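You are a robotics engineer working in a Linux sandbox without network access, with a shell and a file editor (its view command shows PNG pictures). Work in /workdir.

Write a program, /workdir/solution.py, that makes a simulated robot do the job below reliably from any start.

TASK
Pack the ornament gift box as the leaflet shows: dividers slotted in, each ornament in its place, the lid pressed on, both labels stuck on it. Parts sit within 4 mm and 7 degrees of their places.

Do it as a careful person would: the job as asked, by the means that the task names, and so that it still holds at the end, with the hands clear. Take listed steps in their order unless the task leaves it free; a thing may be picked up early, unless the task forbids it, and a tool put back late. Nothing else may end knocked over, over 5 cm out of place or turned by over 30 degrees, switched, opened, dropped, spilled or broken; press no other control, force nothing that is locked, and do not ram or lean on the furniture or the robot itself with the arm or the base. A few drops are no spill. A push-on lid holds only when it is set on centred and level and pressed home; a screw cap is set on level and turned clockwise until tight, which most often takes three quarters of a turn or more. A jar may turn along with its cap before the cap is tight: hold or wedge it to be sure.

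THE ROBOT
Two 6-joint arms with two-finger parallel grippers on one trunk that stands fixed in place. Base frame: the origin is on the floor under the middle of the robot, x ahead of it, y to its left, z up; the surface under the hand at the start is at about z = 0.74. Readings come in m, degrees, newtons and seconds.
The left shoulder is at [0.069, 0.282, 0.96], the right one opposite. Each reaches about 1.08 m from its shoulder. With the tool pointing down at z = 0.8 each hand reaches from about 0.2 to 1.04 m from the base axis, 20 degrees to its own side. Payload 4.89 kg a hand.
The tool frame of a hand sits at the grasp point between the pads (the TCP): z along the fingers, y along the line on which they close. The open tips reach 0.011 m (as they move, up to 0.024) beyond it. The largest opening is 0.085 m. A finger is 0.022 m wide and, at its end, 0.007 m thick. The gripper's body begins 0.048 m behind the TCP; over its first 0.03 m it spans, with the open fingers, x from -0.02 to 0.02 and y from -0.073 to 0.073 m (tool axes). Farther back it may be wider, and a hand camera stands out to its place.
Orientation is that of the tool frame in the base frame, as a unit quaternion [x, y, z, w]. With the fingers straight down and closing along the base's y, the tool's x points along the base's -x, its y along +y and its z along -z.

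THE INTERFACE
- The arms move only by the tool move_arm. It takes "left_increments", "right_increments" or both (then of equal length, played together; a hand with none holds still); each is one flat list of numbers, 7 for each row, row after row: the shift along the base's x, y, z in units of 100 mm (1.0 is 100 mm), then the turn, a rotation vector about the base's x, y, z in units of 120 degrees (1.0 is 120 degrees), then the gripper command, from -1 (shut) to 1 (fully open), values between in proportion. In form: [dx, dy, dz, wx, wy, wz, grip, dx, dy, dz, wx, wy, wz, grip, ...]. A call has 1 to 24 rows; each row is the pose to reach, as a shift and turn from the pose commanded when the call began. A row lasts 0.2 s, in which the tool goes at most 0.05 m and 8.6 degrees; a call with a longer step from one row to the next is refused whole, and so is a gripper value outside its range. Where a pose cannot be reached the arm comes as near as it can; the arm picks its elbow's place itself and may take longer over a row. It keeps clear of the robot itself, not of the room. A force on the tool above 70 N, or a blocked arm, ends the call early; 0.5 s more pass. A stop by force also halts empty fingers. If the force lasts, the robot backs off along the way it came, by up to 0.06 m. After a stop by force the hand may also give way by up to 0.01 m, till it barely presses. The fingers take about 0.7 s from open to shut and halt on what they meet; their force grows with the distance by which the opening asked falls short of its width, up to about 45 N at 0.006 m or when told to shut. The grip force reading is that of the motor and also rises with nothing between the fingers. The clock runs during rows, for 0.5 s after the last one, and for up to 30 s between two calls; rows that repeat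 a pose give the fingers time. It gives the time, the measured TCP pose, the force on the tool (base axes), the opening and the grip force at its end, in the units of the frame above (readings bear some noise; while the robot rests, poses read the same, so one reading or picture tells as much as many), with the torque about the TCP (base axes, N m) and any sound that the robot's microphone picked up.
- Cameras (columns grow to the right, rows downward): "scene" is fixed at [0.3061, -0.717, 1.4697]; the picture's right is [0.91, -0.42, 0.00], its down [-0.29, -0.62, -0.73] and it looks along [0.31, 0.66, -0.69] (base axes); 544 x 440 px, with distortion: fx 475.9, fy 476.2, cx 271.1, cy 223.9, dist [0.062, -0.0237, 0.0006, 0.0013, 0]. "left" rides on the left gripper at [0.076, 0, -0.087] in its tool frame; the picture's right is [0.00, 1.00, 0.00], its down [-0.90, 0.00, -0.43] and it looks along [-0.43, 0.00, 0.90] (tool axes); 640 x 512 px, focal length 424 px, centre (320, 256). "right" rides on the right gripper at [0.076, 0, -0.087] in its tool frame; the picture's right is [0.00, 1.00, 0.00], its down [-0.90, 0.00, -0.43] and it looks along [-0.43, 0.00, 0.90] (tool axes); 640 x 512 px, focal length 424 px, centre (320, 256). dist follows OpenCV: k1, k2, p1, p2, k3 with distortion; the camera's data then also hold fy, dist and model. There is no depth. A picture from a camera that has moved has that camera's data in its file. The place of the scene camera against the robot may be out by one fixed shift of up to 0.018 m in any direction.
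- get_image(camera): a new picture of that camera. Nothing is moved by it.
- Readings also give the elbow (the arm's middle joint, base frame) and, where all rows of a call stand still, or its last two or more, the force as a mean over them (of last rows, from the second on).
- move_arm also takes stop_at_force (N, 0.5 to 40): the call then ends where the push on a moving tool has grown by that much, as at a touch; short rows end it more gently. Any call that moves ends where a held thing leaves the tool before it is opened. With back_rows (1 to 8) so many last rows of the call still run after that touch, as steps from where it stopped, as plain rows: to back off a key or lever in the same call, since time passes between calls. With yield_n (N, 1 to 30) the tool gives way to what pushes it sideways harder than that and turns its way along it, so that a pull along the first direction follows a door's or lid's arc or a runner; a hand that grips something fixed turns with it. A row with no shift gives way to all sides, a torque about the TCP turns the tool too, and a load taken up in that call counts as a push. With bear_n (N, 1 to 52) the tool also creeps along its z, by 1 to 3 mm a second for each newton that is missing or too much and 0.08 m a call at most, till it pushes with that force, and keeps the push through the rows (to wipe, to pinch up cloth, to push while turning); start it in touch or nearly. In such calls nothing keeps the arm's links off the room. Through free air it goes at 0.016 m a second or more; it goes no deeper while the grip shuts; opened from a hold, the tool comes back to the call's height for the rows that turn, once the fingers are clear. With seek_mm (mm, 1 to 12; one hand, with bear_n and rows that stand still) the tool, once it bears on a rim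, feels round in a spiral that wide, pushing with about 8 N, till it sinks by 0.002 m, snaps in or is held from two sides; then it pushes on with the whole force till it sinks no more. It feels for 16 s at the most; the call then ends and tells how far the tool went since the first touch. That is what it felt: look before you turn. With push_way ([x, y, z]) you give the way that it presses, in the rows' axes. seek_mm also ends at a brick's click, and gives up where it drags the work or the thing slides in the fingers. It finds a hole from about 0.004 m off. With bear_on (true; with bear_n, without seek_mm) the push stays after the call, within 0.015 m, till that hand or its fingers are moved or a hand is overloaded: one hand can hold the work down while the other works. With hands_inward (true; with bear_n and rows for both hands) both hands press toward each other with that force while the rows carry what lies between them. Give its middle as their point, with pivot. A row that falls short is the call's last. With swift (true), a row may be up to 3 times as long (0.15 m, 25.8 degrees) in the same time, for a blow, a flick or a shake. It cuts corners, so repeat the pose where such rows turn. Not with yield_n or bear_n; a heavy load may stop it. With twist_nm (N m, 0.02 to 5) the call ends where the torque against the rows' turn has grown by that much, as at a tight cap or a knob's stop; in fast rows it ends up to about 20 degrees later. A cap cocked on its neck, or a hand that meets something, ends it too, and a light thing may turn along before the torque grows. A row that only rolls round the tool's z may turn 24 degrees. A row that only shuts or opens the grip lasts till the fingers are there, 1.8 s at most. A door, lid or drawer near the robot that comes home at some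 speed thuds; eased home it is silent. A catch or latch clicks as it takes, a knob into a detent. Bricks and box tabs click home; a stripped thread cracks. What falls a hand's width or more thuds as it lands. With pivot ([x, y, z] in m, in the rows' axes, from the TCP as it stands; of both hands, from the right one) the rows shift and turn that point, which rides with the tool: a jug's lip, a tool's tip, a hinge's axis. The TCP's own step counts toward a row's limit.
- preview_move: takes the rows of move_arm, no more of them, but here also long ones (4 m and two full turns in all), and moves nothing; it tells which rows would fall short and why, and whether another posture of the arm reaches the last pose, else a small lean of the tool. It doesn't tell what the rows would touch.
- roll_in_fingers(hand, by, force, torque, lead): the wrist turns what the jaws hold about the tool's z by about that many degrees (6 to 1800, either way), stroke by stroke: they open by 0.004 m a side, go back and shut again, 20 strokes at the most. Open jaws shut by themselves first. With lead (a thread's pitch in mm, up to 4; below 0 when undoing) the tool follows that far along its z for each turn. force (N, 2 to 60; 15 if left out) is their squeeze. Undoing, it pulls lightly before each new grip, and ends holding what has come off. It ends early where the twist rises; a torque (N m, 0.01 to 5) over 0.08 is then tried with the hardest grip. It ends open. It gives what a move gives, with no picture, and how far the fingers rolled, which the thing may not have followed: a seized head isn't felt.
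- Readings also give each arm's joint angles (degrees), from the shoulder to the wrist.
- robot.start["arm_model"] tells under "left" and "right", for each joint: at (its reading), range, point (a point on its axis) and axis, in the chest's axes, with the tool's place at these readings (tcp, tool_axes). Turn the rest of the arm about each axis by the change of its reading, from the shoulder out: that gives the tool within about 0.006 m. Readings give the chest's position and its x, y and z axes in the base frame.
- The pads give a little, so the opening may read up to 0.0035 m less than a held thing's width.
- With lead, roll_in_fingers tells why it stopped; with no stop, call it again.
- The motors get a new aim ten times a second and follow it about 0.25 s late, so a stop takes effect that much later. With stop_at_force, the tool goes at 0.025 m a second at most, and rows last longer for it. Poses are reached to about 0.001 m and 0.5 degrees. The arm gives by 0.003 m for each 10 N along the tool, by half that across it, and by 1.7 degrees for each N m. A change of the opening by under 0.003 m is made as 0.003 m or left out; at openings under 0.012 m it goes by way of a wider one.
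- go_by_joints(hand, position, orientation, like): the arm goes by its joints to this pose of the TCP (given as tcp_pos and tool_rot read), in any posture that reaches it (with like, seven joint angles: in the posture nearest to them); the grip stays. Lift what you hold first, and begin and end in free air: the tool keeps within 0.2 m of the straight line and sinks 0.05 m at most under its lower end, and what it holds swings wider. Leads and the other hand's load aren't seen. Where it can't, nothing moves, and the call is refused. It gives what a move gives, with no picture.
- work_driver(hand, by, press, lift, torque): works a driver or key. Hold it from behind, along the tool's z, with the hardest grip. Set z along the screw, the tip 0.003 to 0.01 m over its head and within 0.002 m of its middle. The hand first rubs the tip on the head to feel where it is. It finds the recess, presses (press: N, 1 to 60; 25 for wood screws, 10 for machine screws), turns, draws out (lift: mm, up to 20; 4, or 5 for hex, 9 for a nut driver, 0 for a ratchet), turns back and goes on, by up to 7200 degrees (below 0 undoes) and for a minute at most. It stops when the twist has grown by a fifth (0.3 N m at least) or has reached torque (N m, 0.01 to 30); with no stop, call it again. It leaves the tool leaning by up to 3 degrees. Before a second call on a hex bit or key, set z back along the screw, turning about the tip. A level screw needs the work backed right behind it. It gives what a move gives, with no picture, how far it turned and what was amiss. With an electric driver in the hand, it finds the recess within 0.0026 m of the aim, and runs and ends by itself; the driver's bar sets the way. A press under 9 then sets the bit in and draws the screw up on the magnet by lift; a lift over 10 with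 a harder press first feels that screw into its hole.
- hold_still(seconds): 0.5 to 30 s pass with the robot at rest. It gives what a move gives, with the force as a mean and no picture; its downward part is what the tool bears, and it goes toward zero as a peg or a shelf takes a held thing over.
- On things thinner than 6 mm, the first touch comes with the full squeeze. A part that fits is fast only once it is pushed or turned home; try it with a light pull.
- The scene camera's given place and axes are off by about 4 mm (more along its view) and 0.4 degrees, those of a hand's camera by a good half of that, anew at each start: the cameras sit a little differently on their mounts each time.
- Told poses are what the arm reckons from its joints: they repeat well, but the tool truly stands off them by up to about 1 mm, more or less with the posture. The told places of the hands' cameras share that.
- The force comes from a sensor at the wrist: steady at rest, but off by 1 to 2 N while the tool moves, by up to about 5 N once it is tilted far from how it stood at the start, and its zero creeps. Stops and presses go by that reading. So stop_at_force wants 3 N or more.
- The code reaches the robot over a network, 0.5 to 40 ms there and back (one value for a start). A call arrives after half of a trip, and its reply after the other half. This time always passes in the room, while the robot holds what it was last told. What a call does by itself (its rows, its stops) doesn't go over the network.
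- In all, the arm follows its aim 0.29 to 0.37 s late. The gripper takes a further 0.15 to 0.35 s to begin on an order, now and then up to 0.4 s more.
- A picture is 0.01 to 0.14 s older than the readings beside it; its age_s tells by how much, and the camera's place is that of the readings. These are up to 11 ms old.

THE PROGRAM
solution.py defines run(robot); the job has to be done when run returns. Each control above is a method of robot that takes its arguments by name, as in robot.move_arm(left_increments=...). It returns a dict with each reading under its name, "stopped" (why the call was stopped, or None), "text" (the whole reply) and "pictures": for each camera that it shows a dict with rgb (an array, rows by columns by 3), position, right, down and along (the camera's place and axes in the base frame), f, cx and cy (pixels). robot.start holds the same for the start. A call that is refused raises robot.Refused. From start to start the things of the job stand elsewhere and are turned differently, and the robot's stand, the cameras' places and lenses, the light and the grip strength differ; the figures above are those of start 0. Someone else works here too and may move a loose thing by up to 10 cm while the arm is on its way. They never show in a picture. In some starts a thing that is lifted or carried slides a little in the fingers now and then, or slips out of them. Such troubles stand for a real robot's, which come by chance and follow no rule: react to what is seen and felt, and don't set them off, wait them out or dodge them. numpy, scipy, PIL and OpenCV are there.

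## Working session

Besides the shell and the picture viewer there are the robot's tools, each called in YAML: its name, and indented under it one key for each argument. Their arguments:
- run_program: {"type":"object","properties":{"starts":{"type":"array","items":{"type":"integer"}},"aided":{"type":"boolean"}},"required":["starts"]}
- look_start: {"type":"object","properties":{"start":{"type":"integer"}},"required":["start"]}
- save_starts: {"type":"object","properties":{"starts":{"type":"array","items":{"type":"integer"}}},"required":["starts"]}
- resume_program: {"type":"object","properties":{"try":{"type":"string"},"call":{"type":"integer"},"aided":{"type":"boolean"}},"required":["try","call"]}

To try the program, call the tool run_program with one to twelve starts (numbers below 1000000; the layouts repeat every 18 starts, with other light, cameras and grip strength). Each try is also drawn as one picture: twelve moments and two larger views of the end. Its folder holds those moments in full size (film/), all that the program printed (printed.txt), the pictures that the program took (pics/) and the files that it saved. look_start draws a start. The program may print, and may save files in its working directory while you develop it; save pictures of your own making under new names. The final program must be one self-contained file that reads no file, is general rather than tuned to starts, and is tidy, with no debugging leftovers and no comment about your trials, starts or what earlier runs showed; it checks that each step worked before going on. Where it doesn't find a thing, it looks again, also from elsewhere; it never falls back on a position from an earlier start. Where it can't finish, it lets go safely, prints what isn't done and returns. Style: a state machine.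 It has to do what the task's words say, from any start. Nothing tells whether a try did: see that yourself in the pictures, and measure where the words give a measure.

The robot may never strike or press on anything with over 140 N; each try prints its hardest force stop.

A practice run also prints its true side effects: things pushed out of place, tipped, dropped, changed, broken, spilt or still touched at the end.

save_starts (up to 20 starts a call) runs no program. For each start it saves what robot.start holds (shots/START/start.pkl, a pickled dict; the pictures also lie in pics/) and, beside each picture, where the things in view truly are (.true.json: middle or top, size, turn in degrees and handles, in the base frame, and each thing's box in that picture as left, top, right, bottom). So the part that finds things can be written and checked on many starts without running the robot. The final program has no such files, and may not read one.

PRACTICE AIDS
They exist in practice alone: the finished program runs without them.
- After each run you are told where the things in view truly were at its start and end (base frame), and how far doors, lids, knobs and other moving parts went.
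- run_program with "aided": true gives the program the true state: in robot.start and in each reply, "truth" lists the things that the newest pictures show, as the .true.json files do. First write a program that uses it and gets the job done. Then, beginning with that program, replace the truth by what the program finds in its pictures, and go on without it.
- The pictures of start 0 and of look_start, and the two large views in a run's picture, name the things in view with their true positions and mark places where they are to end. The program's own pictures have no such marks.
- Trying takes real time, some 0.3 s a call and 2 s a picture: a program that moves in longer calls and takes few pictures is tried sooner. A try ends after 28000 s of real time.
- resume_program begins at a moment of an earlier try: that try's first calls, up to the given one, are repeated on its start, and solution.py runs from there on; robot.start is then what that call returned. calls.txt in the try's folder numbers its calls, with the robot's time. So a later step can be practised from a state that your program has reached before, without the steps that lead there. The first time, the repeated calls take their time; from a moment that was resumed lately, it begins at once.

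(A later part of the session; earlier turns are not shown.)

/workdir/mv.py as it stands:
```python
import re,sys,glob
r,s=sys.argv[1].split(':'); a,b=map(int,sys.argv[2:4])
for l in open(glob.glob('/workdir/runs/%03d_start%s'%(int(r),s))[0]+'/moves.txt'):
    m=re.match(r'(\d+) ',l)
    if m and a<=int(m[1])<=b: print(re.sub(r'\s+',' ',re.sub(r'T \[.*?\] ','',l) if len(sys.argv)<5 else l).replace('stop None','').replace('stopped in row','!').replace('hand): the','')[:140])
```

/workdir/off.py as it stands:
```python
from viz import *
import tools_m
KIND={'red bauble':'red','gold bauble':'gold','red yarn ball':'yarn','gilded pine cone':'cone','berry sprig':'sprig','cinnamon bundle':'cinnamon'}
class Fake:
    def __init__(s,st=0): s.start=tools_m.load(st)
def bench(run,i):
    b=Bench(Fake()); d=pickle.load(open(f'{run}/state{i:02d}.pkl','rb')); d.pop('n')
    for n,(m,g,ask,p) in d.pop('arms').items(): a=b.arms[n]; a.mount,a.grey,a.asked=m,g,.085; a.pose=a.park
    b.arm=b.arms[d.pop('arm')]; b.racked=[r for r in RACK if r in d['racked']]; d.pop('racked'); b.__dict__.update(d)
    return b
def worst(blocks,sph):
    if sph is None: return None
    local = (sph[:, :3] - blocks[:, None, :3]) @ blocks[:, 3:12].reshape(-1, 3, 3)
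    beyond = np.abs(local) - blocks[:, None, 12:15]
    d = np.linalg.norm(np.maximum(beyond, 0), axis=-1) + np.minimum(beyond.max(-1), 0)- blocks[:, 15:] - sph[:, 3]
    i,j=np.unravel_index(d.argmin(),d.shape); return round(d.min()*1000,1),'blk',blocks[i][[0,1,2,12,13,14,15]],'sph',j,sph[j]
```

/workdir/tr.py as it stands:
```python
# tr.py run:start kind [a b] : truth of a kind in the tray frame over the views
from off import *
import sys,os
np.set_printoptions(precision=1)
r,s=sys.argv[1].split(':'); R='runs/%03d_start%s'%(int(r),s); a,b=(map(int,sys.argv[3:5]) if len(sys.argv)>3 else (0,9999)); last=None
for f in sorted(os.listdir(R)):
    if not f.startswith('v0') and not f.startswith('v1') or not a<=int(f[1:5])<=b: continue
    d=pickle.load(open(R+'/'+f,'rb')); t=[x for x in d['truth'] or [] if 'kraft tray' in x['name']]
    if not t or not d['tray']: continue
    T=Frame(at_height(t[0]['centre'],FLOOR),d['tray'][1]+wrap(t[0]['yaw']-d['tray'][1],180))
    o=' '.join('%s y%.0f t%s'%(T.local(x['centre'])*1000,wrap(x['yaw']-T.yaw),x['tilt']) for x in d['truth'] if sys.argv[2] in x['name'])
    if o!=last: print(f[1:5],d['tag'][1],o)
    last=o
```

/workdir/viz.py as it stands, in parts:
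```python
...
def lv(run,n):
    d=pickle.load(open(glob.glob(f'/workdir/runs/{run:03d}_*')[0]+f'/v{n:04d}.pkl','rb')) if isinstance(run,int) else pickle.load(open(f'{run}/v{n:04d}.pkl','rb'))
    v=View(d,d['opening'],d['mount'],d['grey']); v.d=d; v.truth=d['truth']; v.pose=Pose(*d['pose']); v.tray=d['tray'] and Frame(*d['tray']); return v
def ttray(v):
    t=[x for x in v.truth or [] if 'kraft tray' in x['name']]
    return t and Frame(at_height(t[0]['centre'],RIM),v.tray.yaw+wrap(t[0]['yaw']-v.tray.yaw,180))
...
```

View /workdir/tmp/a.png

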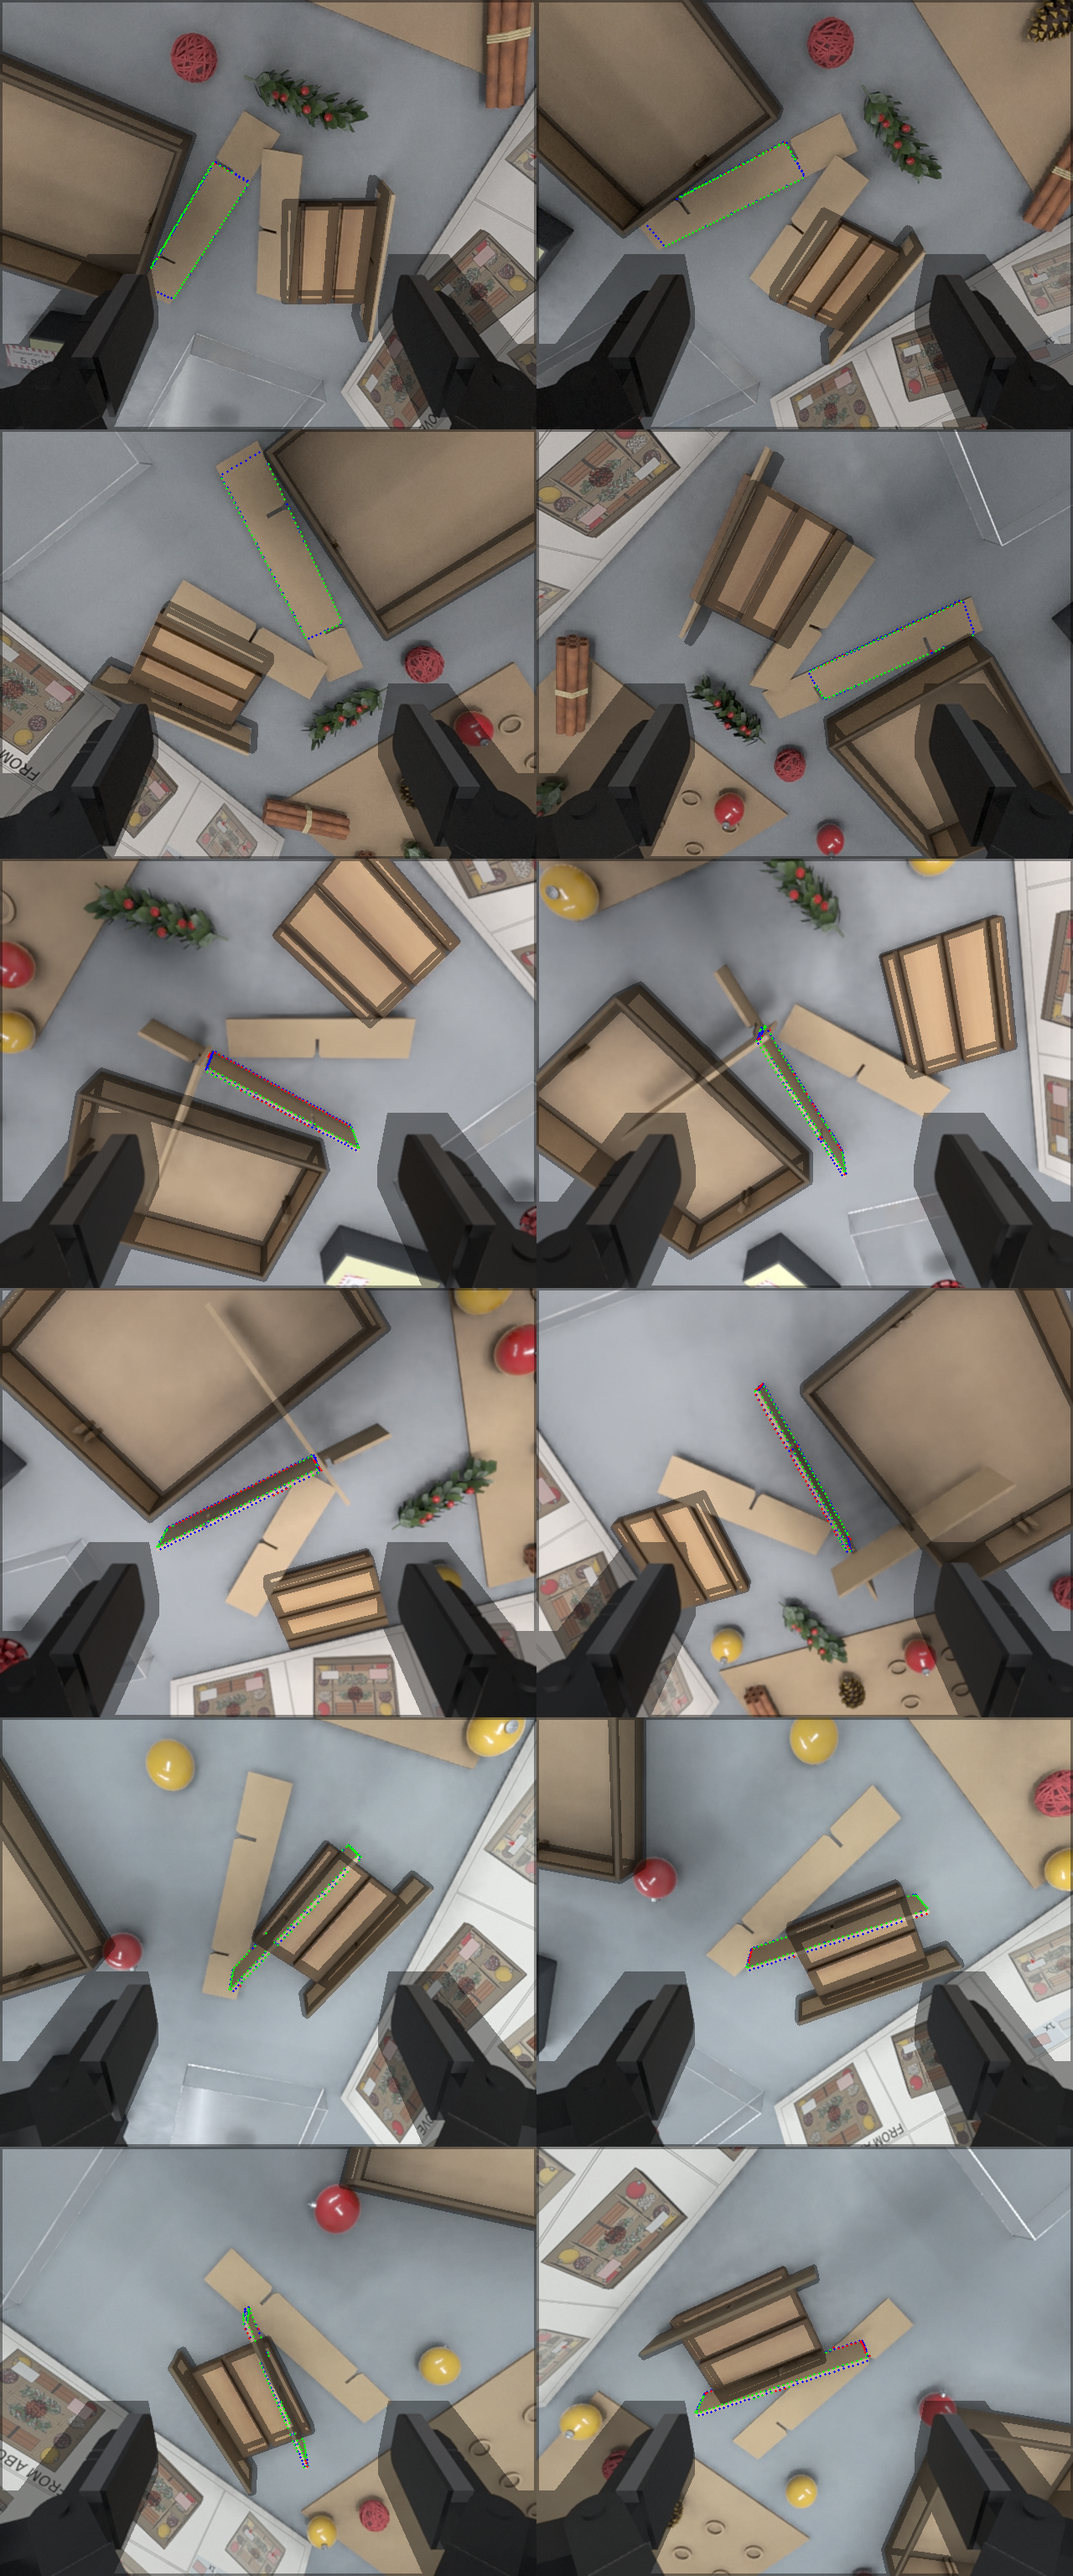

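```bash
cd /workdir && python3 lg.py 52:4 1 3; python3 tr.py 52:4 divider 38 175; python3 mv.py 52:4 98 135 T
```

```text
===== 052_start4

#1 long divider  @38: ! 48 LEFT w 0.0; **the right arm LEFT; check>find @57; pk @67 right yaw 90 open 18 w 2.8; ok @88;
#2 1short divider  @88: pk @98 right lean 15 yaw 90 open 18 w 2.8; ok @116;
#3 2short divider  @116: pk @127 right lean 30 yaw 90 open 18 w 2.8; **it did not go all the way down; recover>place @137; **the tray was not where it had been; recover>place @146; place>check @156 TRAY[2.1 0.9 0.4]; ok @164;
0038 check [ 165.1 -271.4   20. ] y-140 t0 [ 186.9 -297.4   20. ] y-140 t0 [ 208.8 -323.5   20. ] y-140 t0
0051 check [ 165.7 -272.2   20. ] y-140 t0 [ 186.9 -297.4   20. ] y-140 t0 [ 208.8 -323.5   20. ] y-140 t0
0069 place [-0.6  0.8 88. ] y-180 t0 [ 187.6 -298.2   20. ] y-140 t0 [ 209.4 -324.2   20. ] y-140 t0
0071 place [-50.3   0.9  88. ] y-180 t0 [ 187.6 -298.2   20. ] y-140 t0 [ 209.4 -324.2   20. ] y-140 t0
0082 check [ 1.4 -0.1 18. ] y-180 t0 [ 189.6 -299.1   20. ] y-140 t0 [ 211.5 -325.1   20. ] y-140 t0
0100 place [ 1.4 -0.1 18. ] y-180 t0 [57.6  1.3 89. ] y90 t0 [ 211.5 -325.1   20. ] y-140 t0
0110 check [-1.4  0.1 18. ] y-180 t0 [56.8 -0.3 18. ] y89 t0 [ 204.8 -330.8   20. ] y-141 t0
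0118 find [-0.6  0.8 18. ] y-180 t0 [56.2  0.5 18. ] y89 t0 [ 204.8 -330.8   20. ] y-141 t0
0130 place [-0.6  0.8 18. ] y-180 t0 [56.2  0.5 18. ] y89 t0 [-56.7   1.7  88. ] y90 t0
0139 place [ 0.  0. 18.] y-180 t0 [57.3  0.1 18. ] y90 t0 [-52.8 -13.7  91. ] y94 t3
0141 place [ 0.  0. 18.] y-180 t0 [57.3  0.1 18. ] y90 t0 [-55.3  35.9  91. ] y94 t2
0144 place [ 0.  0. 18.] y-180 t0 [57.3  0.1 18. ] y90 t0 [  6.2  -3.8 235. ] y81 t37
0146 place [ 0.  0. 18.] y-180 t0 [57.3  0.1 18. ] y90 t0 [ 12.4  -8.9 235. ] y21 t38
0148 place [ 0.  0. 18.] y-180 t0 [57.3  0.1 18. ] y90 t0 [-56.6   0.6  91. ] y91 t3
0158 check [ 0.7 -0.7 18. ] y-180 t0 [58.  -0.6 18. ] y90 t2 [-55.9  -0.2  18. ] y90 t0
98 r t194 [ 929.2 -105.6 846.6] F [1.1 0.3 0.2] T [-50. 150. 40.] w 2.8 rows 5  
99 r t199 [593.8 46.3 857.4] F [0.6 0.9 0.7] T [-110. 130. -50.] w 2.8 rows 22  
101 r t200 [597.1 43.7 839.5] F [-0.8 -0.3 -0.8] T [ 0. -120. 10.] w 2.8 rows 2  
102 r t202 [597.2 43.7 827. ] F [-0.6 0.3 0.7] T [-20. -30. 20.] w 2.8 rows 4 stop 5 
103 r t203 [591.7 47.9 826.9] F [ 0.3 -0.2 0.5] T [30. 60. 0.] w 2.8 rows 4  
104 r t204 [591.9 48.1 823.2] F [-1. 0.5 -0.2] T [ -70. -110. 20.] w 2.8 rows 1 stop 6 
105 r t205 [592. 47. 819.2] F [-1.2 0.6 0. ] T [ -70. -130. 10.] w 2.8 rows 2 stop 6 
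106 r t207 [592.3 46.7 786.7] F [-0.1 -0.4 6.5] T [-40. 230. -20.] w 2.8 rows 9 stop 10 
107 r t209 [592.2 46.7 786.8] F [ 0.2 -0.1 0.4] T [ 30. 60. -10.] w 12.0 rows 2  
108 r t210 [584.3 54. 822.7] F [ 0.2 0.1 -0.7] T [-20. 30. -20.] w 12.0 rows 3  
109 r t213 [572.2 -7.5 936.2] F [0.2 0.2 0.6] T [-30. -10. 20.] w 85.2 rows 9  
111 r t217 [640.4 8.4 829.4] F [-0.8 0.6 0.4] T [ -70. -120. 10.] w 0.0 rows 9  
112 r t219 [640.8 8.6 804.6] F [ 0.7 -0.5 2.5] T [ 0. 50. 10.] w 0.0 rows 9 stop 6 ! 9 (right  force on the tool changed 
113 r t220 [639.8 8.5 828.4] F [ 0. -0.3 -0.5] T [ 50. 0. -10.] w 0.0 rows 1  
114 r t222 [585.8 52.8 828.6] F [ 0. -0.1 0.4] T [30. 10. 10.] w 0.0 rows 9  
115 r t224 [586.5 53.5 804.1] F [-0.1 0.6 1.2] T [-110. -60. 20.] w 0.0 rows 9 stop 6 ! 9 (right  force on the tool changed 
116 r t225 [586.1 52.1 829. ] F [0.2 0.1 0.1] T [-20. 20. -10.] w 0.0 rows 1  
117 r t229 [950. -79.3 932.3] F [-0.1 0.4 0.9] T [-90. 30. -30.] w 85.2 rows 18  
119 r t235 [ 938.9 -131.1 896.4] F [0.8 0. 1.2] T [-70. 110. 60.] w 85.2 rows 22  
120 r t238 [ 962.6 -143.6 832. ] F [1.2 0.4 1.1] T [-110. 140. 80.] w 85.2 rows 13  
122 r t240 [ 962.6 -143.8 832. ] F [0.9 0.4 1. ] T [-110. 110. 60.] w 18.4 rows 2  
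123 r t241 [ 963.6 -136.2 819.4] F [ 1.1 -0.5 0.5] T [ 10. 130. 70.] w 18.4 rows 1  
124 r t243 [ 963.2 -119.2 788.6] F [ 0.8 -0.1 1.2] T [-70. 80. 60.] w 18.4 rows 9 stop 6 
125 r t245 [ 963.2 -119.2 788.5] F [0.6 0.4 0.8] T [-90. 50. 50.] w 2.8 rows 2  
126 r t246 [ 963.2 -119.2 788.5] F [0.8 0.2 1.4] T [-100. 90. 60.] w 2.8 rows 2  
127 r t247 [ 962.5 -148.7 840.4] F [1. 0.3 0.2] T [-70. 130. 50.] w 2.8 rows 5  
128 r t252 [496.9 -22.3 856.6] F [-0.2 0.7 -0.4] T [-100. -10. -50.] w 2.8 rows 22  
129 r t253 [496.9 -22.3 856.6] F [-0.3 0.6 0.2] T [-60. 10. -40.] w 2.8 rows 1  
131 r t254 [500.7 -24.7 836.3] F [-0.4 0.8 0.7] T [-50. 40. -60.] w 2.8 rows 3  
132 r t256 [500.6 -24.4 824.3] F [-0.1 0.4 -0.2] T [-50. 30. -50.] w 2.8 rows 4 stop 5 
133 r t257 [495. -20.1 824.3] F [-0.7 0.4 -0.6] T [-70. -80. -40.] w 2.8 rows 4  
134 r t258 [495. -20.1 822.9] F [-0.6 0.5 0.5] T [-30. 0. -20.] w 2.8 rows 1 stop 6 
135 r t259 [496.9 -20.7 818.8] F [ 0.1 1. -0.3] T [-140. 40. -80.] w 2.8 rows 2 stop 6 
```

```bash
cd /workdir && python3 mv.py 52:4 136 137 T; python3 mv.py 52:4 148 156 T; python3 - <<'EOF'
from viz import *
for n in (118,130,139,141,148,158):
    v=lv('runs/052_start4',n); T=ttray(v); print(n,T.pos,T.yaw,v.tray.pos,v.tray.yaw)
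EOF
```

```text
136 r t261 [496.9 -20.5 802.3] F [-0.2 1.3 0. ] T [-170. -10. -120.] w 2.8 rows 9 stop 10 ! 7 (right  force on the tool changed 
137 r t263 [477. -4.8 845.7] F [0.3 0.3 0.1] T [-20. 80. -60.] w 2.8 rows 5  
149 r t280 [489.2 -13.9 836.1] F [-0.6 0.5 0.3] T [-30. 0. -10.] w 2.8 rows 3  
150 r t282 [489.3 -14.4 824. ] F [0. 0.4 0.8] T [ 10. 80. -50.] w 2.8 rows 4 stop 5 
151 r t283 [484.9 -9.5 824.2] F [-0.5 1.1 0.3] T [-100. 20. -60.] w 2.8 rows 4  
152 r t284 [484.6 -9.3 822.7] F [-0.4 0.6 0.4] T [-20. 20. -30.] w 2.8 rows 1 stop 6 
153 r t285 [484.9 -10.6 818.3] F [-0.3 0. -0.4] T [-20. -10. -10.] w 2.8 rows 2 stop 6 
154 r t287 [485.4 -10.3 787.2] F [-0.2 0.1 0.9] T [-20. 0. -10.] w 2.8 rows 9 stop 10 ! 9 (right  force on the tool changed 
155 r t289 [485.4 -10.3 787.2] F [-0.6 0. 0.2] T [ 0. -10. 10.] w 12.0 rows 2  
156 r t290 [470.6 2.8 822.2] F [-0.6 0.5 -1. ] T [-80. -90. -50.] w 12.0 rows 3  
118 [ 0.577 -0.015  0.784] 51.0 [ 0.577 -0.014  0.784] 50.65796667673004
130 [ 0.577 -0.015  0.784] 51.0 [ 0.577 -0.014  0.784] 50.65796667673004
139 [ 0.566 -0.01   0.784] 47.0 [ 0.578 -0.014  0.784] 50.71380396275612
141 [ 0.566 -0.01   0.784] 47.0 [ 0.578 -0.014  0.784] 50.71380396275612
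148 [ 0.566 -0.01   0.784] 46.999999999999986 [ 0.566 -0.008  0.784] 47.34229869266407
158 [ 0.565 -0.008  0.784] 47.00000000000001 [ 0.567 -0.008  0.784] 47.379450392615816
```

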